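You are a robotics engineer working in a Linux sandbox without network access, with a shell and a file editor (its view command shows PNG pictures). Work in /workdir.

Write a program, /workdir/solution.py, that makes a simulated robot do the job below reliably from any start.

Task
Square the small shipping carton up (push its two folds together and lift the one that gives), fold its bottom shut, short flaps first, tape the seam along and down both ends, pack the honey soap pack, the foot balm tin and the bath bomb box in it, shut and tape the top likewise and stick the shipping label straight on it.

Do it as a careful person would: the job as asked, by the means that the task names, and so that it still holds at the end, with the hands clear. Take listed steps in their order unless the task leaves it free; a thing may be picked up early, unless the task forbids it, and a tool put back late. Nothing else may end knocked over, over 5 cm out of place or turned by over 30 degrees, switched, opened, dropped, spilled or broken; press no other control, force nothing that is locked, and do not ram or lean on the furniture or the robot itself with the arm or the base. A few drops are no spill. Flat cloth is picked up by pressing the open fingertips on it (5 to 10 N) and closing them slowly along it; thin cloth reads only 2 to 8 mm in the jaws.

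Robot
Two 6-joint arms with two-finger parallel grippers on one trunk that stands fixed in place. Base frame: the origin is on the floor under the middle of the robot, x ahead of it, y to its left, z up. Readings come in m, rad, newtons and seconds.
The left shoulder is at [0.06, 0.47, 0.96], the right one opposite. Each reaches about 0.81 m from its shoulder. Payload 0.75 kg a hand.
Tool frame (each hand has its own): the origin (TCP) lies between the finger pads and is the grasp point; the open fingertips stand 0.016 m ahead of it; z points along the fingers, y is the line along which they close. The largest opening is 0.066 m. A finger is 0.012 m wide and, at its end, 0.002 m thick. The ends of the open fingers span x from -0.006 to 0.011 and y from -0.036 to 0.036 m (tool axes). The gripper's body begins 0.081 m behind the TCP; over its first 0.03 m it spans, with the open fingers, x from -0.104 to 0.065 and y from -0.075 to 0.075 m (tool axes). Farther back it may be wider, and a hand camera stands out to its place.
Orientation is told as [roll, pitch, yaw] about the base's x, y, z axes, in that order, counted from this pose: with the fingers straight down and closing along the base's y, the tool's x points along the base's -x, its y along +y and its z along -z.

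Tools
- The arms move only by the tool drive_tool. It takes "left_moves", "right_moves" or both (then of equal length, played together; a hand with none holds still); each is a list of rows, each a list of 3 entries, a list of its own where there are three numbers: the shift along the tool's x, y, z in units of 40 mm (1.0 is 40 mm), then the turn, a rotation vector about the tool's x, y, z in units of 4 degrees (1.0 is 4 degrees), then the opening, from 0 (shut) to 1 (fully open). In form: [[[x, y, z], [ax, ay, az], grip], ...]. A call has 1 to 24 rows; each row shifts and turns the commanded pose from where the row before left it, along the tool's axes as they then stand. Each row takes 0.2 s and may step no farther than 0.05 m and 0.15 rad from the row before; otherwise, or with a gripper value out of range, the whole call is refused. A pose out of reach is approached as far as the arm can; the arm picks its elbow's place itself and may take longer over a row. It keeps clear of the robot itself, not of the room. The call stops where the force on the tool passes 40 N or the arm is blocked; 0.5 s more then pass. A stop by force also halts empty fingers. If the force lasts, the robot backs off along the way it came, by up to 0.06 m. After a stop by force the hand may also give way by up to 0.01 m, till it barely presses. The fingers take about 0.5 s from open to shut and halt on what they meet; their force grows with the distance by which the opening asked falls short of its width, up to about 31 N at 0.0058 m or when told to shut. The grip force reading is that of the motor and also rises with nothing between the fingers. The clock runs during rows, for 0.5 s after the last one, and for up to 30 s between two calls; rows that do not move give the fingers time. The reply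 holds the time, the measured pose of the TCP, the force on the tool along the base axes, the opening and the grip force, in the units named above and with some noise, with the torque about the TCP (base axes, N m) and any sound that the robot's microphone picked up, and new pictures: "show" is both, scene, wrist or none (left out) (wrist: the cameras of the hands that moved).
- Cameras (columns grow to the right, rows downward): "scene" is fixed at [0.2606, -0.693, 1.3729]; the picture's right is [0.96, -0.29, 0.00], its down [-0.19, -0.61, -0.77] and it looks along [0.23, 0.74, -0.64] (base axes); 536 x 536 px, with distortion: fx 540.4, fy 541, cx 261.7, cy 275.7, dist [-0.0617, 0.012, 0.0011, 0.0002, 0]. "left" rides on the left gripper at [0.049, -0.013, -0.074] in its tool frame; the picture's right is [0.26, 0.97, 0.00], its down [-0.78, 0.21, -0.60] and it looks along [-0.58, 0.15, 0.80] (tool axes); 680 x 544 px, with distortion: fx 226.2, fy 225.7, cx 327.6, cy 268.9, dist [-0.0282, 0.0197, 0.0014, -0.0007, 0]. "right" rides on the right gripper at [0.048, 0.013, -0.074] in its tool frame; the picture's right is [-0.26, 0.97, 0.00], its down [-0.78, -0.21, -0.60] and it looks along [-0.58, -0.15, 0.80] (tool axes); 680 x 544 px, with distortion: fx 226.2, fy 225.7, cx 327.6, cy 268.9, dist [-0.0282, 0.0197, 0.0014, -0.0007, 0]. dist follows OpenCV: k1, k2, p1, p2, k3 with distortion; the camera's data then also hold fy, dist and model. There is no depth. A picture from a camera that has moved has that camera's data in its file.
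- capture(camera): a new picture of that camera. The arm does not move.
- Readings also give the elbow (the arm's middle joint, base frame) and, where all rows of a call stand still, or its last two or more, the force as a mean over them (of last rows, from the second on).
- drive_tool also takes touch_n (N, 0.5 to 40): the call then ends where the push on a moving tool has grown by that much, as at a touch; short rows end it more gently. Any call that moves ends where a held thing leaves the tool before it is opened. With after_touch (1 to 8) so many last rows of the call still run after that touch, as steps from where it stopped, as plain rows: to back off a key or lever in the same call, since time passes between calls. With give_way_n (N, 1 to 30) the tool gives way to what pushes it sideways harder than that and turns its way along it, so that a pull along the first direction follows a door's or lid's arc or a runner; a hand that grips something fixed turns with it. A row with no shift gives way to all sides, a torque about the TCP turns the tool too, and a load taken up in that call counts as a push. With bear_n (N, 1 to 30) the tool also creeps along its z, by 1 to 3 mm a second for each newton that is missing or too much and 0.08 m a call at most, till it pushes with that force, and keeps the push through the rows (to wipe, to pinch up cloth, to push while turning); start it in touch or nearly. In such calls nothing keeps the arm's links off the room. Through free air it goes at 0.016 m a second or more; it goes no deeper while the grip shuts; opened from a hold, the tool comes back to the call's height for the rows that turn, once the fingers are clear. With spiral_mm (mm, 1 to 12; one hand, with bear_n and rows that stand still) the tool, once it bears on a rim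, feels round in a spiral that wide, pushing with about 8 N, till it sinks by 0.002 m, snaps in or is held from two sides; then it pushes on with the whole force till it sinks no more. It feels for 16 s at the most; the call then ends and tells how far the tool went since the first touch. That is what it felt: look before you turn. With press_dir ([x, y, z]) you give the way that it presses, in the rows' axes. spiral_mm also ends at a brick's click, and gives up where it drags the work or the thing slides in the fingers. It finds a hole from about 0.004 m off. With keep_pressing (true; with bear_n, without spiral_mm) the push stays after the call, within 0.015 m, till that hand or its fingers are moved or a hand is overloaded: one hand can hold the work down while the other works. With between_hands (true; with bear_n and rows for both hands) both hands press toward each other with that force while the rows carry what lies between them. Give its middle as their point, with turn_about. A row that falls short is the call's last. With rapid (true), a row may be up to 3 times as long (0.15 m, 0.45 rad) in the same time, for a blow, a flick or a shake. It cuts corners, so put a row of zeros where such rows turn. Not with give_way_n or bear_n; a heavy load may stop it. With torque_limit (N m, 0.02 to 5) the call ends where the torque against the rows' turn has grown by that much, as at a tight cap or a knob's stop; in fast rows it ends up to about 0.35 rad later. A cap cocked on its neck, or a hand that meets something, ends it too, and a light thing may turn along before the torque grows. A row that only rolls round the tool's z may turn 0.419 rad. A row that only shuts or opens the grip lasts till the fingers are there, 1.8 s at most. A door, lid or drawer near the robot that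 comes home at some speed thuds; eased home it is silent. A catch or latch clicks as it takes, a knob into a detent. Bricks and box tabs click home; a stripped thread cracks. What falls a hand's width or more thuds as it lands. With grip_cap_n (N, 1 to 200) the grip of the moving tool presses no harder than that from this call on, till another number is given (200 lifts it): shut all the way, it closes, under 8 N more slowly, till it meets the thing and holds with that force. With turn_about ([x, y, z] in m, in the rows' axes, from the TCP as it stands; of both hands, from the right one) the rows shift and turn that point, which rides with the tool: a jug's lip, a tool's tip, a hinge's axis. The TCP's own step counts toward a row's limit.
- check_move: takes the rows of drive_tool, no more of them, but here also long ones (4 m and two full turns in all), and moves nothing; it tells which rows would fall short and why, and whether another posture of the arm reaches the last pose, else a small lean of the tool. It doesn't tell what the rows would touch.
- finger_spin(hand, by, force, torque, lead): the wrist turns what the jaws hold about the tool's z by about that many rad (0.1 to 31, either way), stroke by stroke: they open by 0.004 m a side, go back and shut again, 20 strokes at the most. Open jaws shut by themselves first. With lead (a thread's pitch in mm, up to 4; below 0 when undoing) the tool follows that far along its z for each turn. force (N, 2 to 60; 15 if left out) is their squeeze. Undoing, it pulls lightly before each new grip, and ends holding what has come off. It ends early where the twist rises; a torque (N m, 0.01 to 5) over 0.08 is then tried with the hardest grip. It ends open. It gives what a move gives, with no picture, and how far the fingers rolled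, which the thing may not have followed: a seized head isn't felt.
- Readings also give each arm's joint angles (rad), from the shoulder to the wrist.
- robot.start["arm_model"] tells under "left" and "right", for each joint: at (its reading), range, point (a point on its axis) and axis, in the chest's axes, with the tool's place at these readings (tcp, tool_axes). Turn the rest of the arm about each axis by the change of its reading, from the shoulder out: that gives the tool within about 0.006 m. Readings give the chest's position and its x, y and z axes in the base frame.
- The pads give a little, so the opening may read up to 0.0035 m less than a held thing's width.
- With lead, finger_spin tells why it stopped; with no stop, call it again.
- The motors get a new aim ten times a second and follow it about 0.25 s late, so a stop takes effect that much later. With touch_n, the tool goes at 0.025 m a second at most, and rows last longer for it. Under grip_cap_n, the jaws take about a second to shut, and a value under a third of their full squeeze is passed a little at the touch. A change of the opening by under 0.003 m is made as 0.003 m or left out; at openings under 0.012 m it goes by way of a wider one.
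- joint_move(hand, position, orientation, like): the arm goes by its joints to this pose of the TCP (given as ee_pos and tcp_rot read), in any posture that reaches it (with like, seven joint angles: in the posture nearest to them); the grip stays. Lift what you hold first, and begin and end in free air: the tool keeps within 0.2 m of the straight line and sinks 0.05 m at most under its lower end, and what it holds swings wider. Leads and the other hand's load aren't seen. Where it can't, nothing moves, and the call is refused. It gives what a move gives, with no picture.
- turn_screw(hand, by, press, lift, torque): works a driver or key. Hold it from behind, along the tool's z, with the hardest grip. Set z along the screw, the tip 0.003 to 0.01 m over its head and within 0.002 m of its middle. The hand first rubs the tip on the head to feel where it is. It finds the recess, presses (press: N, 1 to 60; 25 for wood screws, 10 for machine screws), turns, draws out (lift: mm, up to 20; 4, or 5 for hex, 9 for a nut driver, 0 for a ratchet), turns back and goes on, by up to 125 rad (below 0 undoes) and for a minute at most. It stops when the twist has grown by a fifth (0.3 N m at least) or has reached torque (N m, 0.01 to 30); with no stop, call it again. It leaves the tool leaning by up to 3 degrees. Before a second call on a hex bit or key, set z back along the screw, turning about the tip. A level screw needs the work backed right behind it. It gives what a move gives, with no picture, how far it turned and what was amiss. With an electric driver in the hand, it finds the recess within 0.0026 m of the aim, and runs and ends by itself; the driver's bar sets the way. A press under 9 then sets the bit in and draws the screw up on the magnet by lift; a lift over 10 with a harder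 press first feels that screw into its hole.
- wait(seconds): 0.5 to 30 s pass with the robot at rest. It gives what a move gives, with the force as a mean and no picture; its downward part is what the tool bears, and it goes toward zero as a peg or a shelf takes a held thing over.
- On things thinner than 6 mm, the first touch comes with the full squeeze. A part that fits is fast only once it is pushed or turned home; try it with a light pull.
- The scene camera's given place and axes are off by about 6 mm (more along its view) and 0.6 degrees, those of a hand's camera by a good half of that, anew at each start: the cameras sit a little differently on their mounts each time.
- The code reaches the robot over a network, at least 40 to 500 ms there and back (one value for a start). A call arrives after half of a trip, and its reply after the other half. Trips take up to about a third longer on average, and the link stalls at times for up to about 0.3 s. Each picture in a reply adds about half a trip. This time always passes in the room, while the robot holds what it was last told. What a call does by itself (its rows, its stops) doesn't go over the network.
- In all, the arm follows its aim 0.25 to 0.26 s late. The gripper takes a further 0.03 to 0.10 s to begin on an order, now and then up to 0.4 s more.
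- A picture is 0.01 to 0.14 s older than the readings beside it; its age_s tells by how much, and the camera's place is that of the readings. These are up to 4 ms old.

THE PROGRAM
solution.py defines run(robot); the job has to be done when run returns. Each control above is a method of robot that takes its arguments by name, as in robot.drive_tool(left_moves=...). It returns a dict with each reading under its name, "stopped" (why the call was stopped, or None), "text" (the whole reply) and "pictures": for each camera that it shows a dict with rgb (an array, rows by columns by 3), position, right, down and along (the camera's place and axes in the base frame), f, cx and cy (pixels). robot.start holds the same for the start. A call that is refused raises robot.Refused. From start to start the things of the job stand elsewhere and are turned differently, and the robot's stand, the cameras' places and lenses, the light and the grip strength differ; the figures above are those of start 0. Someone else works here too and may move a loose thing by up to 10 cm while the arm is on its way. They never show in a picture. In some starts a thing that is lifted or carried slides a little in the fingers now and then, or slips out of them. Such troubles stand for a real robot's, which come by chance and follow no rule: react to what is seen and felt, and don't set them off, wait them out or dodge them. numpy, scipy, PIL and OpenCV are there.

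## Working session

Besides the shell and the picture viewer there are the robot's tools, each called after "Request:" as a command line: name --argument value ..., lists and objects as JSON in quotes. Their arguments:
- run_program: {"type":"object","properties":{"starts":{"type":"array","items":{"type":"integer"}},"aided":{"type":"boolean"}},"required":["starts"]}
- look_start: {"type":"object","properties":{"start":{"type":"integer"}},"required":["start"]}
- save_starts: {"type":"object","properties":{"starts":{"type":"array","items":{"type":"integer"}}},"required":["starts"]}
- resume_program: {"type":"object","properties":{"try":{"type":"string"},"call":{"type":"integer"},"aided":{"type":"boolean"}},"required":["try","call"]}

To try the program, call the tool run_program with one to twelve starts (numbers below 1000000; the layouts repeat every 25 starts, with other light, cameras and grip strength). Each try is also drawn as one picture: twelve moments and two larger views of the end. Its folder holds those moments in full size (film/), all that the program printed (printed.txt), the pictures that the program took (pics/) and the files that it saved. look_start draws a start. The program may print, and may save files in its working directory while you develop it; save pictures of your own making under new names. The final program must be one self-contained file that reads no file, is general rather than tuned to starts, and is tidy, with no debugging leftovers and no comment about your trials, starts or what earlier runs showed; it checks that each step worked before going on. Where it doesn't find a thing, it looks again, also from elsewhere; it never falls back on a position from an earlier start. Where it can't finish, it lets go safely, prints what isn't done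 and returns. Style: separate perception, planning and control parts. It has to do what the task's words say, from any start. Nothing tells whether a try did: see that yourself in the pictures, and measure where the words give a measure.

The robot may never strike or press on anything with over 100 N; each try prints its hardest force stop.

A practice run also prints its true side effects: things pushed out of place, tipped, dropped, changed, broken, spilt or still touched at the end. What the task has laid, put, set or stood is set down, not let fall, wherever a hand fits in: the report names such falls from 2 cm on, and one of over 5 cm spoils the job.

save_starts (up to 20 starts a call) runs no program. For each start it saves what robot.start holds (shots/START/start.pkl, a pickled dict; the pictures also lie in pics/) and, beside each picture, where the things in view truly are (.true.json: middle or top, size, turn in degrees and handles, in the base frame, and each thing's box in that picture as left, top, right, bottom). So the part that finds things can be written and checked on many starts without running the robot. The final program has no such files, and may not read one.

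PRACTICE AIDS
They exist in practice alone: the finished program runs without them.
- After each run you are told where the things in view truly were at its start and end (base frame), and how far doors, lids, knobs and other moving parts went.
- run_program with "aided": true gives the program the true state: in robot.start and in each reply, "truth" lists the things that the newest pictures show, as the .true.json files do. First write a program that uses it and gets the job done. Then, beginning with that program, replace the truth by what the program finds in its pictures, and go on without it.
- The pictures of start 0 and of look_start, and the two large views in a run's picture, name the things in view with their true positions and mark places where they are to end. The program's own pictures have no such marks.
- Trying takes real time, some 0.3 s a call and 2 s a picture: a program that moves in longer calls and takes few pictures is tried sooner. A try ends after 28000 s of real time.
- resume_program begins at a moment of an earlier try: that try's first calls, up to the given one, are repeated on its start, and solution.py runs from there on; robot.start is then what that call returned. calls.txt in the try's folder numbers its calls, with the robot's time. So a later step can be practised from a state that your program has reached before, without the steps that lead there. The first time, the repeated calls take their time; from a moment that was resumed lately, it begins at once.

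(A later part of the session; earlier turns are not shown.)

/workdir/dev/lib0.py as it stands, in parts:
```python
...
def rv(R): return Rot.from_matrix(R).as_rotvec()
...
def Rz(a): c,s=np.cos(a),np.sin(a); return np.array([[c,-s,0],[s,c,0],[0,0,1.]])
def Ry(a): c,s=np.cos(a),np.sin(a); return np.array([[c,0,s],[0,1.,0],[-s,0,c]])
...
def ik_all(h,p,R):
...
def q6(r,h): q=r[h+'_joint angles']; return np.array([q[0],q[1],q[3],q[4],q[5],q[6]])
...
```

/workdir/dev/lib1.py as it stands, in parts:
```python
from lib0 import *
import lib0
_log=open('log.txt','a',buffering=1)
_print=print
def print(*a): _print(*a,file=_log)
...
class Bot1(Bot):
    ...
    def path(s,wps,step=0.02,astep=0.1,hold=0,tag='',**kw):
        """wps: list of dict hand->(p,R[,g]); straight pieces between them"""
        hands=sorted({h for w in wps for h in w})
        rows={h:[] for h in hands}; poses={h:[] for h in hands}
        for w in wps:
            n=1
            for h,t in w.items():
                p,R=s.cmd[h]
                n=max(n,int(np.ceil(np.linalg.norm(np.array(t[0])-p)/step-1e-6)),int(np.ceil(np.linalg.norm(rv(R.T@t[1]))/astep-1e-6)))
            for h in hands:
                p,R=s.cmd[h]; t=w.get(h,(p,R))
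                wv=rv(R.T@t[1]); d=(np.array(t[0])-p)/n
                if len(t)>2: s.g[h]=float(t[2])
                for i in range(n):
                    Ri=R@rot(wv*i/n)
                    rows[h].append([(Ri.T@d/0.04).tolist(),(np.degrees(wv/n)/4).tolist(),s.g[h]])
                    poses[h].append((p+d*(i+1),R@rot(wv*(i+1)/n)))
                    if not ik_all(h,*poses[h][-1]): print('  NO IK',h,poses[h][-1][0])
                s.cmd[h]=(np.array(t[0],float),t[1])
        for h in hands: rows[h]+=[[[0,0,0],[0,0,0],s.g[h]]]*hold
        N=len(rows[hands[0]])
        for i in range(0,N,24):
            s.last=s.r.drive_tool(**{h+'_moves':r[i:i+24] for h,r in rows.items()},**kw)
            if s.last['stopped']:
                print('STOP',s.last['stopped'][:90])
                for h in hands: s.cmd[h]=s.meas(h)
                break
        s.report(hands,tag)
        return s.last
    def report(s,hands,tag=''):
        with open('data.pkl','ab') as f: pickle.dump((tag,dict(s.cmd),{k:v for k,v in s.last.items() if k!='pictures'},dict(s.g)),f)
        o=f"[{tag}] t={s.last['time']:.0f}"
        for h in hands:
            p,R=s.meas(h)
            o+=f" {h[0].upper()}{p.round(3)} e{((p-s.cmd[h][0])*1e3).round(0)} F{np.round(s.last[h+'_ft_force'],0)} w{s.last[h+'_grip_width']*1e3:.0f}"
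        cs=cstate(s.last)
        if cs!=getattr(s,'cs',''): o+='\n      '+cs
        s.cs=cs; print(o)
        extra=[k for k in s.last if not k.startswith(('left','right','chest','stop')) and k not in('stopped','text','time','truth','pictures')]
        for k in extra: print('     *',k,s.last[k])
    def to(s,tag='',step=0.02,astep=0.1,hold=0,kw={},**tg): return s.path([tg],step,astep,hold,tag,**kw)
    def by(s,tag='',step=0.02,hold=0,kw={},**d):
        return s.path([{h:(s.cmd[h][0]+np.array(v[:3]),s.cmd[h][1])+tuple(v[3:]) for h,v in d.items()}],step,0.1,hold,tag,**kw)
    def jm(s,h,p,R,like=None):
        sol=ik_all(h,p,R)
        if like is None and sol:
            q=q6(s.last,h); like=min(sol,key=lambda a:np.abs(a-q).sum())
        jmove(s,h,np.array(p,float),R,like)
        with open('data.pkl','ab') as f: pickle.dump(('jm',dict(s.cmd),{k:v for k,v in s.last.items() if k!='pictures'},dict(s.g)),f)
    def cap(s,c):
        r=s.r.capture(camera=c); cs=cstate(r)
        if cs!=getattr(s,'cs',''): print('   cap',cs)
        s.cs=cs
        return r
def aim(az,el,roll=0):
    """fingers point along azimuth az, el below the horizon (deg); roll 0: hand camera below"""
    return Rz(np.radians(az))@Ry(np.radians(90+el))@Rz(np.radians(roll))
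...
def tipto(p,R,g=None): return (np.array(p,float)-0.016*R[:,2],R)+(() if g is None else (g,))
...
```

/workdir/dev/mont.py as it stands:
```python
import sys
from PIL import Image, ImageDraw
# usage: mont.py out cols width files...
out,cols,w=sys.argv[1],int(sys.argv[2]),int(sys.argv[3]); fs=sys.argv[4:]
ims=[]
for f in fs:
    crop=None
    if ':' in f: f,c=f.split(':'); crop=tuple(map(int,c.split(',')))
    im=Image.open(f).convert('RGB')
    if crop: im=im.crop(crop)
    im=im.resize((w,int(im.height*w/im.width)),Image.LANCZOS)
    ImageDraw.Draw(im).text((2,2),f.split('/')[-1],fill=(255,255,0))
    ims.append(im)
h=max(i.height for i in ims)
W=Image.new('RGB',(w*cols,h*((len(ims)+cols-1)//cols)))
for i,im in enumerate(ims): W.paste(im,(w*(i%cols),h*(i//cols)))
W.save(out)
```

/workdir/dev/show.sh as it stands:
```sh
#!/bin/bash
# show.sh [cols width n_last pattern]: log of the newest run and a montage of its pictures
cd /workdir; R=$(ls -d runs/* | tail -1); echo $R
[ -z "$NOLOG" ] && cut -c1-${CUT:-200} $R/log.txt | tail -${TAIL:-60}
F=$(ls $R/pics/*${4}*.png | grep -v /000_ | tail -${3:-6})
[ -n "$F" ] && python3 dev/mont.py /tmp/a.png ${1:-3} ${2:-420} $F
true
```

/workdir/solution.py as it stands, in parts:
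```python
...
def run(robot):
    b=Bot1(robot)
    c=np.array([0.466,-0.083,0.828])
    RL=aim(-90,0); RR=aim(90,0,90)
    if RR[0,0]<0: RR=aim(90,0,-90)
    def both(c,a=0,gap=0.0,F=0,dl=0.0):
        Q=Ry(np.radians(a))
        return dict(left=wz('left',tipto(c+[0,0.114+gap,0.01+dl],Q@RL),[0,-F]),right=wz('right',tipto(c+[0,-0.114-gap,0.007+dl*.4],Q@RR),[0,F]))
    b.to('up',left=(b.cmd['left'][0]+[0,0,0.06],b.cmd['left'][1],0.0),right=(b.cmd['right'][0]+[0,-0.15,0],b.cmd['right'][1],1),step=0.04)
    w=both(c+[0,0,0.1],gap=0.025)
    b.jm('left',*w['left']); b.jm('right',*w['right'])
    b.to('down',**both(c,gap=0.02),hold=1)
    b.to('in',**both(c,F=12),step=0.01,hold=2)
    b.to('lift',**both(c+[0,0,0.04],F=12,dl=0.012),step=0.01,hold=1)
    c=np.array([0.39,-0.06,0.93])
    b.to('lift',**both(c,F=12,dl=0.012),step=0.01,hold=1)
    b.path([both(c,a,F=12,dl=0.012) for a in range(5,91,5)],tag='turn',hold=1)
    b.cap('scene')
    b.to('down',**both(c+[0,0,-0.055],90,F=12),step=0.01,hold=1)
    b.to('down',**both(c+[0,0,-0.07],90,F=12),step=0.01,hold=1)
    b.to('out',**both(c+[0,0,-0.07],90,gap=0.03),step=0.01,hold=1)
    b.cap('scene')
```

View /tmp/a.png

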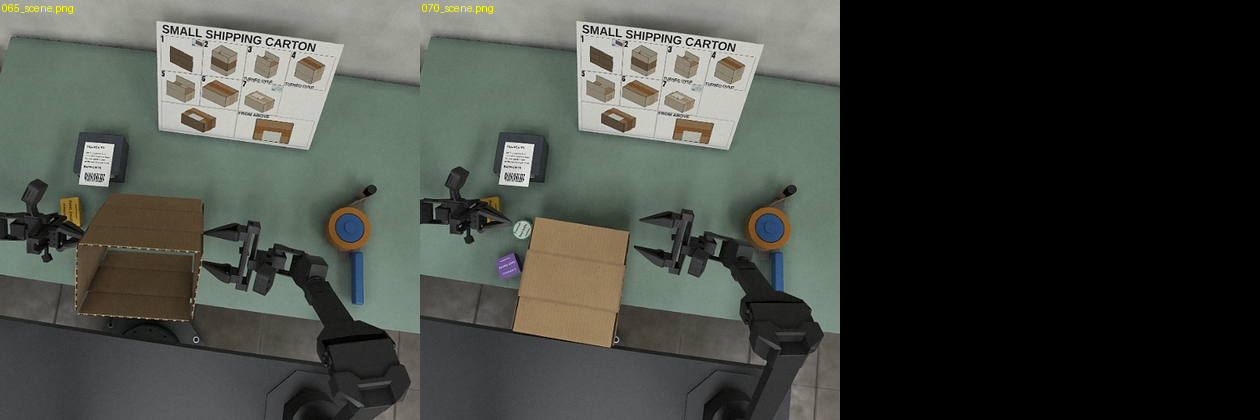

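```bash
cd /workdir; python3 - <<'E'
s=open('dev/lib1.py').read()
s=s.replace("""                    if not ik_all(h,*poses[h][-1]): print('  NO IK',h,poses[h][-1][0])
""","""                    sol=ik_all(h,*poses[h][-1])
                    qn=min(sol,key=lambda a:np.abs(a-qq[h]).sum()) if sol else None
                    if qn is None or np.abs(qn-qq[h]).max()>1.2:
                        if h not in bad: print('  NO IK',h,poses[h][-1][0],qq[h])
                        bad.add(h)
                    else: qq[h]=qn
""")
s=s.replace("        rows={h:[] for h in hands}; poses","        qq={h:q6(s.last,h) for h in hands}; bad=set()\n        rows={h:[] for h in hands}; poses")
s=s.replace("""w{s.last[h+'_grip_width']*1e3:.0f}\"""","""w{s.last[h+'_grip_width']*1e3:.0f} a{np.degrees(np.linalg.norm(rv(R.T@s.cmd[h][1]))):.0f}\"""")
s=s.replace("    def jm(s,h,p,R,like=None):\n        sol=ik_all(h,p,R)\n","    def jm(s,h,p,R,like=None,flip=None):\n        sol=ik_all(h,p,R)\n        if flip is not None: sol=[q for q in sol if (q[4]<0)==flip]\n")
s=s.replace("from lib0 import *\n","from lib0 import *\nimport warnings; warnings.filterwarnings('ignore')\n",1)
open('dev/lib1.py','w').write(s)
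s=open('solution.py').read()
s=s.replace("RL=aim(-90,0);","RL=Ry(np.radians(-25))@aim(-90,0);")
s=s.replace("w=both(c+[0,0,0.1],gap=0.025)","w=both(c+[-0.03,0,0.16],gap=0.04)")
s=s.replace("b.jm('left',*w['left']); b.jm('right',*w['right'])","b.jm('left',*w['left'],flip=True); b.jm('right',*w['right'],flip=True)\n    b.to('down',**both(c+[0,0,0.05],gap=0.02))")
s=s.replace("b.to('in',**both(c,F=12),step=0.01,hold=2)","b.to('in',**both(c,F=2),step=0.01,hold=1); b.to('in',**both(c,F=15),step=0.01,hold=1)").replace("F=12","F=15").replace("0.114+gap","0.111+gap").replace("-0.114-gap","-0.111-gap")
open('solution.py','w').write(s)
E
```

```text
(no output)
```

Request:
resume_program --try "runs/019_start2" --call 38 --aided true

```text
start 2: the program ran to its end; ended at 108 s after 15 calls; force stops 0; side effects: none; picture: runs/026_start2/film.png
truly, at the start (base frame, m): small shipping carton middle [0.445, -0.145, 0.742], turned -90.0 degrees; honey soap pack middle [0.461, 0.181, 0.754], turned 15.0 degrees; small shipping carton inside top [0.4, -0.145, 0.818], turned -90.0 degrees; foot balm tin middle [0.426, 0.086, 0.756], turned -16.0 degrees; bath bomb box middle [0.329, 0.103, 0.761], turned 121.0 degrees; shipping label middle [0.585, 0.125, 0.815], turned -90.0 degrees; small shipping carton left bottom flap middle [0.36, -0.11, 0.748], turned to 0.0 degrees (shut 90.0, open 0.0); small shipping carton front bottom flap middle [0.356, -0.145, 0.742], turned to 0.0 degrees (shut 90.0, open 0.0); small shipping carton back bottom flap middle [0.356, -0.295, 0.751], turned to 0.0 degrees (shut 90.0, open 0.0); small shipping carton left wall middle [0.445, -0.11, 0.748], turned to 2.0 degrees (shut 90.0, open 0.0); small shipping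 carton back wall middle [0.445, -0.295, 0.751], turned to 178.0 degrees (shut 90.0, open 0.0); label feeder middle [0.611, 0.125, 0.777], turned -90.0 degrees; small shipping carton left top flap middle [0.53, -0.11, 0.748], turned to 0.0 degrees (shut 90.0, open 0.0); small shipping carton front top flap middle [0.534, -0.145, 0.742], turned to 0.0 degrees (shut 90.0, open 0.0); small shipping carton back top flap middle [0.534, -0.295, 0.751], turned to 0.0 degrees (shut 90.0, open 0.0)
truly, at the end (base frame, m): small shipping carton middle [0.296, -0.062, 0.866], turned -83.0 degrees; honey soap pack middle [0.461, 0.181, 0.754], turned 15.0 degrees; small shipping carton inside top [0.372, -0.052, 0.911], turned -83.0 degrees; foot balm tin middle [0.426, 0.086, 0.756], turned -16.0 degrees; bath bomb box middle [0.329, 0.103, 0.761], turned 121.0 degrees; shipping label middle [0.585, 0.125, 0.815], turned -90.0 degrees; small shipping carton right wall middle [0.387, -0.174, 0.866], turned to 81.2 degrees (shut 90.0, open 0.0); small shipping carton left wall middle [0.359, 0.048, 0.866], turned to 81.2 degrees (shut 90.0, open 0.0); small shipping carton right top flap middle [0.387, -0.174, 0.782], turned to -0.0 degrees (shut 90.0, open 0.0); small shipping carton left top flap middle [0.359, 0.047, 0.782], turned to 1.3 degrees (shut 90.0, open 0.0); small shipping carton right bottom flap middle [0.387, -0.174, 0.951], turned to -0.0 degrees (shut 90.0, open 0.0); small shipping carton left bottom flap middle [0.359, 0.048, 0.951], turned to 0.0 degrees (shut 90.0, open 0.0); small shipping carton back wall middle [0.45, -0.065, 0.866], turned to 98.8 degrees (shut 90.0, open 0.0); small shipping carton back top flap middle [0.45, -0.065, 0.778], turned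 to 0.4 degrees (shut 90.0, open 0.0); small shipping carton back bottom flap middle [0.45, -0.065, 0.955], turned to 0.0 degrees (shut 90.0, open 0.0); small shipping carton front top flap middle [0.297, -0.062, 0.778], turned to 1.5 degrees (shut 90.0, open 0.0)
truly, parts that move: small shipping carton left bottom flap turns from 90 (shut) to 0 (open) degrees: 0 at the start, 0 to 0 on the way, 0 at the end; small shipping carton front bottom flap turns from 90 (shut) to 0 (open) degrees: 0 at the start, 0 to 0.8 on the way, 0.8 at the end; small shipping carton back bottom flap turns from 90 (shut) to 0 (open) degrees: 0 at the start, 0 to 0 on the way, 0 at the end; small shipping carton left wall turns from 90 (shut) to 0 (open) degrees: 2 at the start, 2 to 91.8 on the way, 81.2 at the end; small shipping carton back wall turns from 90 (shut) to 0 (open) degrees: 178 at the start, 88.2 to 178 on the way, 98.8 at the end; small shipping carton left top flap turns from 90 (shut) to 0 (open) degrees: 0 at the start, 0 to 1.3 on the way, 1.3 at the end; small shipping carton front top flap turns from 90 (shut) to 0 (open) degrees: 0 at the start, 0 to 1.5 on the way, 1.5 at the end; small shipping carton back top flap turns from 90 (shut) to 0 (open) degrees: 0 at the start, -1.3 to 0.6 on the way, 0.4 at the end
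```

```bash
cd /workdir; dev/show.sh 3 420 2;  tail -1 $(ls -d runs/* | tail -1)/calls.txt
```

```text
runs/026_start2
restored /workdir/runs/019_start2/data.pkl up
[up] t=77 L[0.44  0.132 0.931] e[ -6.   1. -13.] F[ 0. -0. -2.] w0 a1 R[ 0.468 -0.287  1.038] e[ 1.  3. -4.] F[2. 0. 1.] w66 a1
      C[0.466, -0.085, 0.742] y-90.0 t0 Bb=0 Bt=-1 bw=88 Fb=1 Lb=0 Lt=1 lw=92 Rb=-0 Rt=-0 rw=92
J left t=80.5 None err mm [-1.1 -1.7 -4.1] deg [ 0.5 -0.2 -0.2] [0.464, 0.499, 0.0, 1.798, -1.258, -1.225, 0.353]
J right t=84.9 None err mm [-1.1  1.6 -4.5] deg [-0.4  0.9  0.3] [0.058, 0.405, 0.0, 1.991, -1.536, -1.531, -0.812]
[down] t=87 L[0.465 0.068 0.879] e[-1.  4. -9.] F[-2.  1.  2.] w0 a2 R[ 0.462 -0.234  0.878] e[-4. -4. -7.] F[-2. -0.  1.] w66 a1
      C[0.466, -0.085, 0.742] y-90.0 t0 Bb=0 Bt=-1 bw=88 Ft=1 Lb=0 Lt=1 lw=92 Rb=-0 Rt=-0 rw=92
[down] t=88 L[0.464 0.068 0.827] e[ -2.   4. -11.] F[-2.  0.  2.] w0 a2 R[ 0.462 -0.232  0.828] e[-4. -2. -7.] F[-2.  0.  1.] w66 a2
[in] t=90 L[0.458 0.044 0.829] e[-4.  4. -9.] F[-2.  1.  2.] w0 a1 R[ 0.46  -0.209  0.829] e[-3. -3. -6.] F[-2. -0.  2.] w66 a1
      C[0.466, -0.085, 0.742] y-90.0 t0 Bb=0 Bt=-1 bw=90 Fb=1 Ft=1 Lb=0 Lt=1 lw=90 Rb=-0 Rt=-0 rw=90
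[in] t=92 L[0.458 0.044 0.828] e[26. 29. -9.] F[ 0. 13.  2.] w0 a4 R[ 0.46  -0.208  0.828] e[ 15. -28.  -6.] F[ -0. -12.   1.] w66 a4
      C[0.467, -0.085, 0.742] y-90.0 t0 Bb=0 Bt=-1 bw=90 Fb=1 Ft=1 Lb=0 Lt=1 lw=90 Rb=-0 Rt=-0 rw=90
[lift] t=94 L[0.456 0.042 0.862] e[ 24.  28. -28.] F[ 1. 13. -2.] w0 a4 R[ 0.463 -0.208  0.865] e[ 18. -28. -15.] F[  3. -12.  -2.] w66 a5
      C[0.466, -0.086, 0.777] y-89.0 t1 Bb=0 Bt=-1 bw=91 Ft=1 Lb=0 Lt=1 lw=89 Rb=-0 Rt=-0 rw=89
[lift] t=97 L[0.382 0.064 0.934] e[ 18.  17. -19.] F[ 2. 10. -2.] w0 a4 R[ 0.39  -0.187  0.93 ] e[ 18. -20. -11.] F[  3. -11.  -3.] w66 a4
      C[0.392, -0.064, 0.845] y-89.0 t1 Bb=0 Bt=-1 bw=89 Ft=1 Lb=0 Lt=1 lw=91 Rb=-0 Rt=-0 rw=91
[turn] t=102 L[0.38  0.064 0.935] e[ 15.  17. -17.] F[-1. 12. -0.] w0 a3 R[ 0.388 -0.187  0.929] e[ 16. -20. -13.] F[  2. -11.  -3.] w66 a4
      C[0.304, -0.059, 0.935] y-83.0 t91 Bb=0 Bt=-1 bw=100 Fb=1 Lb=0 Lt=1 lw=80 Rb=-0 Rt=-0 rw=80
[down] t=104 L[0.374 0.064 0.874] e[ 10.  17. -11.] F[-4. 12.  2.] w0 a3 R[ 0.386 -0.187  0.875] e[ 14. -20.  -7.] F[  0. -13.   2.] w66 a4
      C[0.3, -0.059, 0.877] y-82.0 t91 Bb=0 Bt=-1 bw=101 Fb=1 Lb=0 Lt=1 lw=79 Rb=-0 Rt=-0 rw=79
[down] t=106 L[0.377 0.062 0.869] e[13. 15. -1.] F[-3. 13.  8.] w0 a2 R[ 0.387 -0.189  0.863] e[ 16. -21.  -4.] F[  0. -15.   2.] w66 a4
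      C[0.301, -0.061, 0.869] y-82.0 t90 Bb=0 Bt=1 bw=101 Fb=1 Lb=0 Lt=1 lw=79 Rb=-0 Rt=-0 rw=79
[out] t=108 L[0.387 0.097 0.86 ] e[ -3.   0. -10.] F[ 2. -1. -1.] w0 a1 R[ 0.388 -0.216  0.862] e[-2.  1. -5.] F[1. 0. 0.] w66 a1
      C[0.296, -0.062, 0.866] y-83.0 t90 Bb=0 Bt=0 bw=99 Ft=2 Lb=0 Lt=1 lw=81 Rb=-0 Rt=-0 rw=81
53 108.1 s capture
```

View /tmp/a.png

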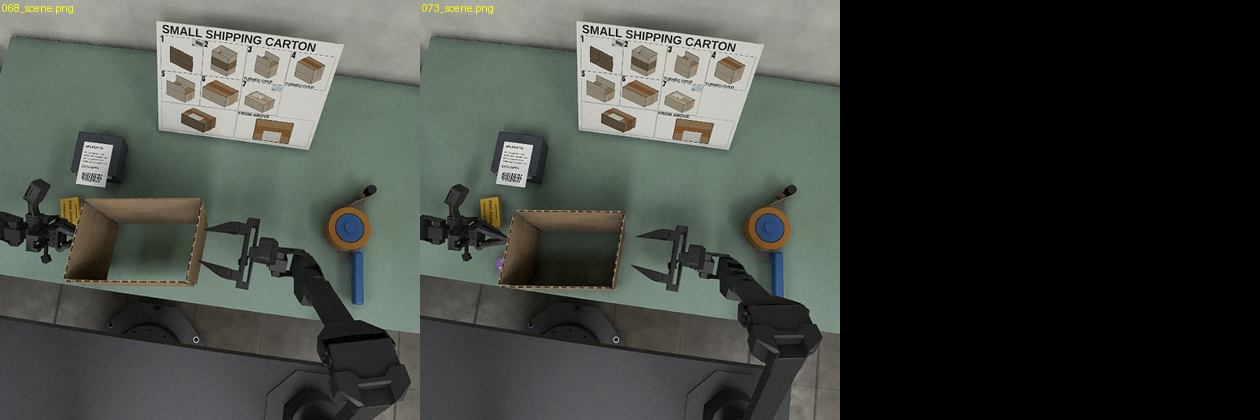

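```bash
cd /workdir
cat > solution.py <<'E'
import os,sys,time
sys.path.insert(0,'/workdir/dev')
from lib1 import *
def run(robot):
    b=Bot1(robot)
    b.by('up',left=[0,0.08,0.15],right=[0,-0.06,0.2,0],step=0.04)
    H=np.array([0.387+0.03,-0.172,0.913])
    R=aim(0,65)
    def P(a,r=0.055):
        a=np.radians(a); return tipto(H+r*np.array([0,np.sin(a),np.cos(a)])+0.008*np.array([0,-np.cos(a),np.sin(a)])+[0,0,0.004],R)
    b.jm('right',*tipto(H+[0,-0.04,0.12],R),flip=False)
    b.to('pre',right=P(-20))
    lo=-20
    for a,back in ((90,20),(112,40),(140,60)):
        b.path([{'right':P(t)} for t in np.arange(lo+5,a+1,5)],tag='fold%d'%a,hold=1)
        b.cap('scene')
        b.path([{'right':P(t)} for t in np.arange(a-5,back-1,-5)],tag='back',hold=1)
        b.by('wait',right=[0,0,0],hold=10)
        lo=back
    b.by('up',right=[0,0,0.1]); b.cap('scene')
E
```

```text
(no output)
```

Request:
resume_program --try "runs/026_start2" --call 53 --aided true

```text
start 2: the program ran to its end; ended at 154 s after 17 calls; force stops 0; side effects: none; picture: runs/027_start2/film.png
truly, at the start (base frame, m): small shipping carton middle [0.445, -0.145, 0.742], turned -90.0 degrees; honey soap pack middle [0.461, 0.181, 0.754], turned 15.0 degrees; small shipping carton inside top [0.4, -0.145, 0.818], turned -90.0 degrees; foot balm tin middle [0.426, 0.086, 0.756], turned -16.0 degrees; bath bomb box middle [0.329, 0.103, 0.761], turned 121.0 degrees; shipping label middle [0.585, 0.125, 0.815], turned -90.0 degrees; small shipping carton left bottom flap middle [0.36, -0.11, 0.748], turned to 0.0 degrees (shut 90.0, open 0.0); small shipping carton front bottom flap middle [0.356, -0.145, 0.742], turned to 0.0 degrees (shut 90.0, open 0.0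); small shipping carton back bottom flap middle [0.356, -0.295, 0.751], turned to 0.0 degrees (shut 90.0, open 0.0); small shipping carton left wall middle [0.445, -0.11, 0.748], turned to 2.0 degrees (shut 90.0, open 0.0); small shipping carton back wall middle [0.445, -0.295, 0.751], turned to 178.0 degrees (shut 90.0, open 0.0); label feeder middle [0.611, 0.125, 0.777], turned -90.0 degrees; small shipping carton left top flap middle [0.53, -0.11, 0.748], turned to 0.0 degrees (shut 90.0, open 0.0); small shipping carton front top flap middle [0.534, -0.145, 0.742], turned to 0.0 degrees (shut 90.0, open 0.0); small shipping carton back top flap middle [0.534, -0.295, 0.751], turned to 0.0 degrees (shut 90.0, open 0.0)
truly, at the end (base frame, m): small shipping carton middle [0.3, 0.009, 0.866], turned -75.0 degrees; honey soap pack middle [0.462, 0.191, 0.754], turned 5.0 degrees; small shipping carton inside top [0.374, 0.029, 0.911], turned -75.0 degrees; foot balm tin middle [0.421, 0.136, 0.756], turned -13.0 degrees; bath bomb box middle [0.332, 0.143, 0.761], turned 89.0 degrees; shipping label middle [0.585, 0.125, 0.815], turned -90.0 degrees; small shipping carton left bottom flap middle [0.349, 0.113, 0.951], turned to 0.0 degrees (shut 90.0, open 0.0); small shipping carton right bottom flap middle [0.405, -0.102, 0.951], turned to 1.4 degrees (shut 90.0, open 0.0); small shipping carton left wall middle [0.349, 0.113, 0.866], turned to 71.5 degrees (shut 90.0, open 0.0); small shipping carton back bottom flap middle [0.454, 0.001, 0.955], turned to 0.0 degrees (shut 90.0, open 0.0); small shipping carton right wall middle [0.405, -0.103, 0.866], turned to 71.5 degrees (shut 90.0, open 0.0); small shipping carton front bottom flap middle [0.301, 0.009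, 0.955], turned to 0.8 degrees (shut 90.0, open 0.0); small shipping carton back wall middle [0.454, 0.001, 0.866], turned to 108.5 degrees (shut 90.0, open 0.0); small shipping carton left top flap middle [0.349, 0.112, 0.782], turned to 1.5 degrees (shut 90.0, open 0.0); small shipping carton right top flap middle [0.405, -0.103, 0.782], turned to -0.0 degrees (shut 90.0, open 0.0); small shipping carton back top flap middle [0.453, 0.001, 0.778], turned to 1.3 degrees (shut 90.0, open 0.0)
truly, parts that move: small shipping carton left bottom flap turns from 90 (shut) to 0 (open) degrees: 0 at the start, 0 to 0 on the way, 0 at the end; small shipping carton front bottom flap turns from 90 (shut) to 0 (open) degrees: 0 at the start, 0 to 0.8 on the way, 0.8 at the end; small shipping carton back bottom flap turns from 90 (shut) to 0 (open) degrees: 0 at the start, 0 to 0 on the way, 0 at the end; small shipping carton left wall turns from 90 (shut) to 0 (open) degrees: 2 at the start, 2 to 91.8 on the way, 71.5 at the end; small shipping carton back wall turns from 90 (shut) to 0 (open) degrees: 178 at the start, 88.2 to 178 on the way, 108.5 at the end; small shipping carton left top flap turns from 90 (shut) to 0 (open) degrees: 0 at the start, 0 to 1.6 on the way, 1.5 at the end; small shipping carton front top flap turns from 90 (shut) to 0 (open) degrees: 0 at the start, -2.7 to 1.5 on the way, -2.7 at the end; small shipping carton back top flap turns from 90 (shut) to 0 (open) degrees: 0 at the start, -1.3 to 4.7 on the way, 1.3 at the end
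```

```bash
cd /workdir; dev/show.sh 4 340 4;  tail -1 $(ls -d runs/* | tail -1)/calls.txt
```

```text
runs/027_start2
restored /workdir/runs/026_start2/data.pkl out
[up] t=110 L[0.389 0.175 1.009] e[ -1.  -2. -11.] F[ 3. -1. -2.] w0 a1 R[ 0.389 -0.276  1.055] e[ -1.   1. -12.] F[-0. -0. -1.] w0 a2
      C[0.296, -0.062, 0.866] y-83.0 t90 Bb=0 bw=99 Fb=1 Lb=0 Lt=1 lw=81 Rb=-0 Rt=-0 rw=81
J right t=114.2 None err mm [ -0.1  -2.5 -16.6] deg [-1.7  1.5 -0.1] [0.768, 0.066, 0.0, 1.644, -0.328, 1.169, 0.853]
[pre] t=116 R[ 0.41  -0.202  0.975] e[-0. -3. -5.] F[1. 0. 1.] w0 a1
      C[0.296, -0.062, 0.866] y-83.0 t90 Bb=0 Bt=0 bw=99 Fb=1 Lb=0 Lt=1 lw=81 Rb=-0 Rt=-0 rw=81
[fold90] t=121 R[ 0.412 -0.122  0.935] e[ 2. -5. -4.] F[ 0. -2.  2.] w0 a1
      C[0.299, 0.006, 0.868] y-76.0 t90 Bb=0 Bt=0 bw=109 Fb=1 Ft=1 Lb=0 lw=71 Rb=5 Rt=-0 rw=71
[back] t=125 R[ 0.408 -0.16   0.971] e[ -2.   1. -15.] F[1. 2. 1.] w0 a2
      C[0.298, 0.005, 0.866] y-77.0 t90 Bb=0 Bt=0 bw=108 Fb=1 Lb=0 Lt=2 lw=72 Rb=2 Rt=-0 rw=72
[wait] t=128 R[ 0.408 -0.16   0.972] e[ -2.   0. -14.] F[2. 2. 0.] w0 a2
[fold112] t=133 R[ 0.415 -0.118  0.929] e[ 5. -1.  8.] F[ 0. -2. 15.] w0 a1
      C[0.302, 0.009, 0.866] y-75.0 t90 Bb=0 Bt=1 bw=109 Fb=1 Ft=0 Lb=0 lw=71 Rb=5 Rt=-0 rw=71
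[back] t=137 R[ 0.408 -0.141  0.962] e[ -2.   0. -16.] F[1. 3. 1.] w0 a2
      C[0.299, 0.009, 0.866] y-75.0 t90 Bb=0 Bt=1 bw=109 Fb=1 Lb=0 Lt=2 lw=71 Rb=2 Rt=-0 rw=71
[wait] t=140 R[ 0.408 -0.141  0.962] e[ -2.   0. -15.] F[1. 2. 0.] w0 a2
[fold140] t=145 R[ 0.42  -0.117  0.929] e[ 9. 13. 34.] F[ 1.  0. 34.] w0 a5
      C[0.305, 0.01, 0.866] y-75.0 t90 Bb=0 Bt=5 bw=109 Fb=1 Ft=-3 Lb=0 lw=71 Rb=2 Rt=-0 rw=71
[back] t=149 R[ 0.407 -0.13   0.946] e[ -3.  -2. -19.] F[ 1.  1. -0.] w0 a2
      C[0.3, 0.009, 0.866] y-75.0 t90 Bb=0 Bt=1 bw=108 Fb=1 Lb=0 Lt=2 lw=72 Rb=1 Rt=-0 rw=72
[wait] t=152 R[ 0.407 -0.13   0.947] e[ -3.  -2. -19.] F[ 0.  1. -1.] w0 a2
[up] t=154 R[ 0.409 -0.127  1.046] e[ -2.   1. -20.] F[ 0.  0. -1.] w0 a2
70 154.2 s capture
```

View /tmp/a.png

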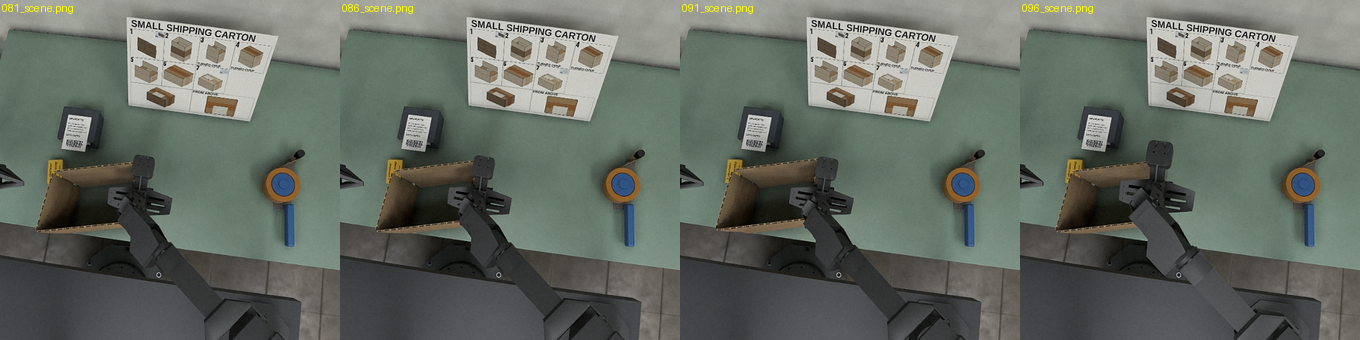

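```bash
cd /workdir
cat > solution.py <<'E'
import os,sys,time
sys.path.insert(0,'/workdir/dev')
from lib1 import *
def run(robot):
    b=Bot1(robot)
    b.by('up',left=[0,0.05,0.13,0.8],right=[0,-0.05,0.13,0.8],step=0.04)
    c=np.array([0.373,-0.063,0.913])
    def P(a,el=30,r=0.052):
        a=np.radians(a); o={}
        for h,s in (('left',1),('right',-1)):
            H=c+[-0.008*s,0.11*s,0]
            o[h]=tipto(H+r*np.array([0,-s*np.sin(a),np.cos(a)])+0.009*np.array([0,s*np.cos(a),np.sin(a)])+[0,0,0.008],aim(-90*s,el))
        return o
    w=P(-30)
    for h in w: b.jm(h,w[h][0]+[0,0,0.04],w[h][1],flip=False)
    b.to('pre',**P(-20))
    lo=-20
    for a,back in ((30,None),(60,None),(92,10)):
        b.path([P(t) for t in np.arange(lo+5,a+1,5)],tag='fold%d'%a,hold=2); lo=a
        b.cap('scene')
        if back is None: continue
        b.path([P(t) for t in np.arange(a-5,back-1,-5)],tag='back',hold=1)
        b.by('wait',right=[0,0,0],hold=10)
        lo=back
    b.cap('scene')
E
```

```text
(no output)
```

Request:
resume_program --try "runs/026_start2" --call 53 --aided true

```text
start 2: the program ran to its end; ended at 136 s after 13 calls; force stops 0; side effects: none; picture: runs/028_start2/film.png
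truly, at the start (base frame, m): small shipping carton middle [0.445, -0.145, 0.742], turned -90.0 degrees; honey soap pack middle [0.461, 0.181, 0.754], turned 15.0 degrees; small shipping carton inside top [0.4, -0.145, 0.818], turned -90.0 degrees; foot balm tin middle [0.426, 0.086, 0.756], turned -16.0 degrees; bath bomb box middle [0.329, 0.103, 0.761], turned 121.0 degrees; shipping label middle [0.585, 0.125, 0.815], turned -90.0 degrees; small shipping carton left bottom flap middle [0.36, -0.11, 0.748], turned to 0.0 degrees (shut 90.0, open 0.0); small shipping carton front bottom flap middle [0.356, -0.145, 0.742], turned to 0.0 degrees (shut 90.0, open 0.0); small shipping carton back bottom flap middle [0.356, -0.295, 0.751], turned to 0.0 degrees (shut 90.0, open 0.0); small shipping carton left wall middle [0.445, -0.11, 0.748], turned to 2.0 degrees (shut 90.0, open 0.0); small shipping carton back wall middle [0.445, -0.295, 0.751], turned to 178.0 degrees (shut 90.0, open 0.0); label feeder middle [0.611, 0.125, 0.777], turned -90.0 degrees; small shipping carton left top flap middle [0.53, -0.11, 0.748], turned to 0.0 degrees (shut 90.0, open 0.0); small shipping carton front top flap middle [0.534, -0.145, 0.742], turned to 0.0 degrees (shut 90.0, open 0.0); small shipping carton back top flap middle [0.534, -0.295, 0.751], turned to 0.0 degrees (shut 90.0, open 0.0)
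truly, at the end (base frame, m): small shipping carton middle [0.278, -0.098, 0.866], turned -44.0 degrees; honey soap pack middle [0.461, 0.181, 0.754], turned 15.0 degrees; small shipping carton inside top [0.331, -0.043, 0.911], turned -44.0 degrees; foot balm tin middle [0.426, 0.086, 0.756], turned -16.0 degrees; bath bomb box middle [0.329, 0.103, 0.761], turned 121.0 degrees; shipping label middle [0.585, 0.125, 0.815], turned -90.0 degrees; small shipping carton right bottom flap middle [0.426, -0.143, 0.951], turned to 0.3 degrees (shut 90.0, open 0.0); small shipping carton back bottom flap middle [0.417, -0.031, 0.955], turned to -1.4 degrees (shut 90.0, open 0.0); small shipping carton left bottom flap middle [0.268, 0.013, 0.951], turned to 1.2 degrees (shut 90.0, open 0.0); small shipping carton right wall middle [0.427, -0.143, 0.866], turned to 69.1 degrees (shut 90.0, open 0.0); small shipping carton front bottom flap middle [0.277, -0.098, 0.955], turned to -1.1 degrees (shut 90.0, open 0.0); small shipping carton back wall middle [0.416, -0.032, 0.866], turned to 110.9 degrees (shut 90.0, open 0.0); small shipping carton left wall middle [0.268, 0.014, 0.866], turned to 69.1 degrees (shut 90.0, open 0.0); small shipping carton right top flap middle [0.427, -0.144, 0.782], turned to -0.0 degrees (shut 90.0, open 0.0); small shipping carton left top flap middle [0.268, 0.013, 0.782], turned to 1.3 degrees (shut 90.0, open 0.0); small shipping carton back top flap middle [0.417, -0.032, 0.778], turned to -0.7 degrees (shut 90.0, open 0.0)
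truly, parts that move: small shipping carton left bottom flap turns from 90 (shut) to 0 (open) degrees: 0 at the start, 0 to 4.9 on the way, 1.2 at the end; small shipping carton front bottom flap turns from 90 (shut) to 0 (open) degrees: 0 at the start, -1.1 to 0.8 on the way, -1.1 at the end; small shipping carton back bottom flap turns from 90 (shut) to 0 (open) degrees: 0 at the start, -1.7 to 0 on the way, -1.4 at the end; small shipping carton left wall turns from 90 (shut) to 0 (open) degrees: 2 at the start, 2 to 81.2 on the way, 69.1 at the end; small shipping carton back wall turns from 90 (shut) to 0 (open) degrees: 178 at the start, 98.8 to 178 on the way, 110.9 at the end; small shipping carton left top flap turns from 90 (shut) to 0 (open) degrees: 0 at the start, 0 to 1.3 on the way, 1.3 at the end; small shipping carton front top flap turns from 90 (shut) to 0 (open) degrees: 0 at the start, 0 to 1.5 on the way, 1.1 at the end; small shipping carton back top flap turns from 90 (shut) to 0 (open) degrees: 0 at the start, -3.9 to 0.4 on the way, -0.7 at the end
```

```bash
cd /workdir; dev/show.sh 4 340 4;  tail -14 $(ls -d runs/* | tail -1)/calls.txt | tr '\n' ';'
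```

```text
runs/028_start2
restored /workdir/runs/026_start2/data.pkl out
[up] t=110 L[0.387 0.146 0.988] e[ -3.  -1. -12.] F[ 3. -1. -2.] w53 a1 R[ 0.391 -0.266  0.987] e[  1.   1. -10.] F[ 1. -0. -1.] w53 a1
      C[0.296, -0.062, 0.866] y-83.0 t90 Bb=0 Bt=0 bw=99 Fb=1 Lb=0 Lt=1 lw=81 Rb=-0 Rt=-0 rw=81
J left t=113.6 None err mm [ -1.3   4.5 -20.7] deg [1.9 2.1 0.4] [0.581, 0.164, 0.0, 1.937, 1.264, 0.848, -1.775]
J right t=118.0 None err mm [ -3.5  -0.6 -13.6] deg [-0.9  2.  -0. ] [0.237, 0.052, 0.0, 2.073, 1.185, 1.129, -1.936]
[pre] t=119 L[0.367 0.089 0.971] e[ 2.  2. -3.] F[ 0. -0.  0.] w53 a1 R[ 0.381 -0.216  0.971] e[-0. -3. -4.] F[1. 1. 1.] w53 a1
      C[0.296, -0.062, 0.866] y-83.0 t90 Bb=0 bw=99 Fb=1 Ft=2 Lb=0 Lt=1 lw=81 Rb=-0 Rt=-0 rw=81
[fold30] t=122 L[0.364 0.049 0.968] e[ -1.   7. -10.] F[-2.  2.  0.] w53 a1 R[ 0.379 -0.174  0.97 ] e[-2. -6. -8.] F[-1. -2.  1.] w53 a1
      C[0.296, -0.063, 0.866] y-65.0 t90 Bb=-0 bw=116 Fb=-0 Ft=1 Lb=5 Lt=1 lw=64 Rb=5 Rt=-0 rw=64
[fold60] t=125 L[0.364 0.025 0.954] e[-1.  4. -8.] F[-2.  5.  3.] w53 a2 R[ 0.382 -0.151  0.956] e[ 2. -5. -6.] F[-1. -2.  0.] w53 a1
      C[0.274, -0.078, 0.866] y-39.0 t90 Bb=-1 Bt=-0 bw=132 Fb=-0 Lb=2 Lt=1 lw=48 Rb=2 Rt=-0 rw=48
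[fold92] t=128 L[0.364 0.009 0.945] e[-1.  1.  7.] F[-3.  4. 12.] w53 a2 R[ 0.387 -0.142  0.933] e[ 6. -8. -5.] F[ 2. -3.  2.] w53 a1
      C[0.276, -0.071, 0.866] y-34.0 t90 Bb=-2 Bt=-4 bw=142 Fb=-1 Lb=3 Lt=1 lw=38 Rb=3 Rt=-0 rw=38
[back] t=132 L[0.364 0.057 0.966] e[ -1.  -2. -16.] F[ 3. -2. -0.] w53 a2 R[ 0.38  -0.183  0.972] e[ -1.   2. -10.] F[ 2.  1. -1.] w53 a1
      C[0.278, -0.098, 0.866] y-44.0 t90 Bb=-1 Bt=-1 bw=111 Fb=-1 Lb=1 Lt=1 lw=69 Rb=0 Rt=-0 rw=69
[wait] t=135 R[ 0.38  -0.183  0.972] e[ -1.   2. -10.] F[ 1.  0. -1.] w53 a1
53 108.1 s capture;54 109.8 s drive_tool;55 113.6 s joint_move;56 118.0 s joint_move;57 119.2 s drive_tool;58 122.3 s drive_tool;59 122.6 s capture;60 125.1 s drive_tool;61 125.3 s capture;62 127.8 s drive_tool;63 128.1 s capture;64 132.4 s drive_tool;65 135.3 s drive_tool;66 135.6 s capture;
```

View /tmp/a.png

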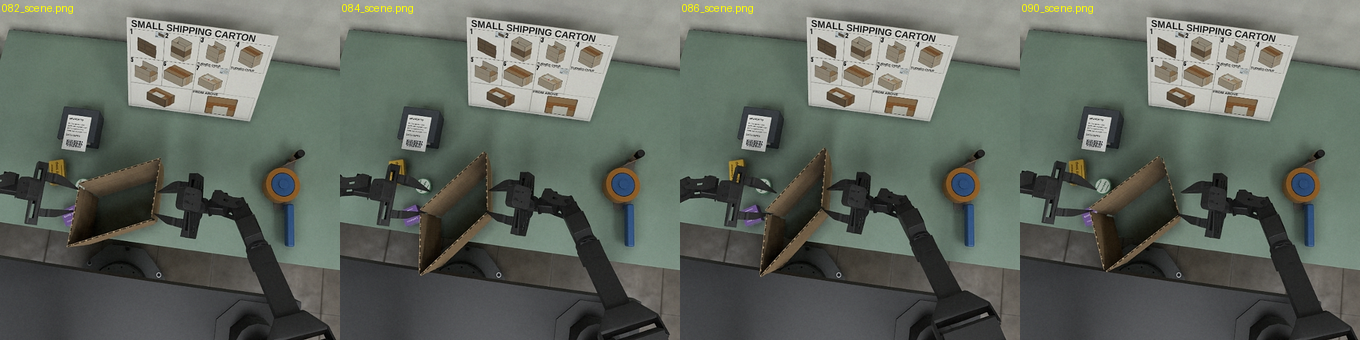

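```bash
cd /workdir
cat > solution.py <<'E'
import os,sys,time
sys.path.insert(0,'/workdir/dev')
from lib1 import *
def run(robot):
    b=Bot1(robot)
    b.by('up',left=[0,0.05,0.2,0.6],right=[0,-0.05,0.2,0.0],step=0.04)
    RL=aim(-83,65); F=np.array([0.296-0.005,-0.062+0.04,0.968])
    b.jm('left',F-0.07*RL[:,2]+[0,0,0.008],RL,flip=False)
    b.to('down',left=(F+[0,0,0.008],RL),hold=1)
    b.to('grip',left=(F+[0,0,0.008],RL,0),hold=3)
    Q=Rz(np.radians(7)); o=np.array([0.296,-0.062,0.913])
    H=o+Q@[0.04,-0.11,0]
    R=Q@aim(180,65,180)
    R=Q@aim(90,60,90)
    def P(a,r=0.055):
        el=np.interp(a,[0,60,130],[40,50,80])
        R=Q@Ry(np.radians(22))@aim(90,el,90)
        if R[0,0]>0: R=R@Rz(np.pi)
        a=np.radians(a); return tipto(H+Q@(r*np.array([0,np.sin(a),np.cos(a)])+0.008*np.array([0,-np.cos(a),np.sin(a)]))+[0,0,0.006],R)
    p,R=P(-25); b.jm('right',p+[0,0,0.06],R,flip=False)
    b.to('pre',right=P(-25))
    lo=-25
    for a,back in ((15,None),(45,None),(90,20),(112,40),(140,50)):
        b.path([{'right':P(t)} for t in np.arange(lo+5,a+1,5)],tag='fold%d'%a,hold=1); lo=a
        b.cap('scene')
        if back is None: continue
        b.path([{'right':P(t)} for t in np.arange(a-5,back-1,-10)],tag='back',hold=1)
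        lo=back
    b.by('up',right=[0,0,0.1]); b.cap('scene')
E
```

```text
(no output)
```

Request:
resume_program --try "runs/026_start2" --call 53 --aided true

```text
start 2: the program ran to its end; ended at 152 s after 21 calls; force stops 0; side effects: gift carton front bottom is still touched; picture: runs/029_start2/film.png
truly, at the start (base frame, m): small shipping carton middle [0.445, -0.145, 0.742], turned -90.0 degrees; honey soap pack middle [0.461, 0.181, 0.754], turned 15.0 degrees; small shipping carton inside top [0.4, -0.145, 0.818], turned -90.0 degrees; foot balm tin middle [0.426, 0.086, 0.756], turned -16.0 degrees; bath bomb box middle [0.329, 0.103, 0.761], turned 121.0 degrees; shipping label middle [0.585, 0.125, 0.815], turned -90.0 degrees; small shipping carton left bottom flap middle [0.36, -0.11, 0.748], turned to 0.0 degrees (shut 90.0, open 0.0); small shipping carton front bottom flap middle [0.356, -0.145, 0.742], turned to 0.0 degrees (shut 90.0, open 0.0); small shipping carton back bottom flap middle [0.356, -0.295, 0.751], turned to 0.0 degrees (shut 90.0, open 0.0); small shipping carton left wall middle [0.445, -0.11, 0.748], turned to 2.0 degrees (shut 90.0, open 0.0); small shipping carton back wall middle [0.445, -0.295, 0.751], turned to 178.0 degrees (shut 90.0, open 0.0); label feeder middle [0.611, 0.125, 0.777], turned -90.0 degrees; small shipping carton left top flap middle [0.53, -0.11, 0.748], turned to 0.0 degrees (shut 90.0, open 0.0); small shipping carton front top flap middle [0.534, -0.145, 0.742], turned to 0.0 degrees (shut 90.0, open 0.0); small shipping carton back top flap middle [0.534, -0.295, 0.751], turned to 0.0 degrees (shut 90.0, open 0.0)
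truly, at the end (base frame, m): small shipping carton middle [0.295, -0.066, 0.868], turned -84.0 degrees; honey soap pack middle [0.461, 0.196, 0.754], turned 0.0 degrees; small shipping carton inside top [0.368, -0.058, 0.918], turned -84.0 degrees; foot balm tin middle [0.383, 0.19, 0.756], turned -31.0 degrees; bath bomb box middle [0.308, 0.126, 0.761], turned 142.0 degrees; shipping label middle [0.585, 0.125, 0.815], turned -90.0 degrees; small shipping carton front bottom flap middle [0.292, -0.065, 0.957], turned to 3.2 degrees (shut 90.0, open 0.0); small shipping carton right bottom flap middle [0.377, -0.166, 0.96], turned to -0.2 degrees (shut 90.0, open 0.0); small shipping carton left bottom flap middle [0.354, 0.057, 0.955], turned to 0.0 degrees (shut 90.0, open 0.0); small shipping carton left wall middle [0.36, 0.055, 0.871], turned to 91.8 degrees (shut 90.0, open 0.0); small shipping carton back bottom flap middle [0.441, -0.044, 0.966], turned to 0.0 degrees (shut 90.0, open 0.0); small shipping carton back wall middle [0.447, -0.046, 0.878], turned to 88.2 degrees (shut 90.0, open 0.0); small shipping carton right wall middle [0.382, -0.167, 0.875], turned to 91.8 degrees (shut 90.0, open 0.0); small shipping carton front top flap middle [0.301, -0.067, 0.78], turned to 1.0 degrees (shut 90.0, open 0.0); small shipping carton left top flap middle [0.365, 0.053, 0.786], turned to 1.4 degrees (shut 90.0, open 0.0); small shipping carton back top flap middle [0.452, -0.047, 0.789], turned to 0.1 degrees (shut 90.0, open 0.0)
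truly, parts that move: small shipping carton left bottom flap turns from 90 (shut) to 0 (open) degrees: 0 at the start, 0 to 0 on the way, 0 at the end; small shipping carton front bottom flap turns from 90 (shut) to 0 (open) degrees: 0 at the start, -0.4 to 4.6 on the way, 3.2 at the end; small shipping carton back bottom flap turns from 90 (shut) to 0 (open) degrees: 0 at the start, 0 to 0 on the way, 0 at the end; small shipping carton left wall turns from 90 (shut) to 0 (open) degrees: 2 at the start, 2 to 135 on the way, 91.8 at the end; small shipping carton back wall turns from 90 (shut) to 0 (open) degrees: 178 at the start, 45 to 178 on the way, 88.2 at the end; small shipping carton left top flap turns from 90 (shut) to 0 (open) degrees: 0 at the start, 0 to 1.4 on the way, 1.4 at the end; small shipping carton front top flap turns from 90 (shut) to 0 (open) degrees: 0 at the start, 0 to 3.1 on the way, 1 at the end; small shipping carton back top flap turns from 90 (shut) to 0 (open) degrees: 0 at the start, -0.2 to 0.7 on the way, 0.1 at the end
```

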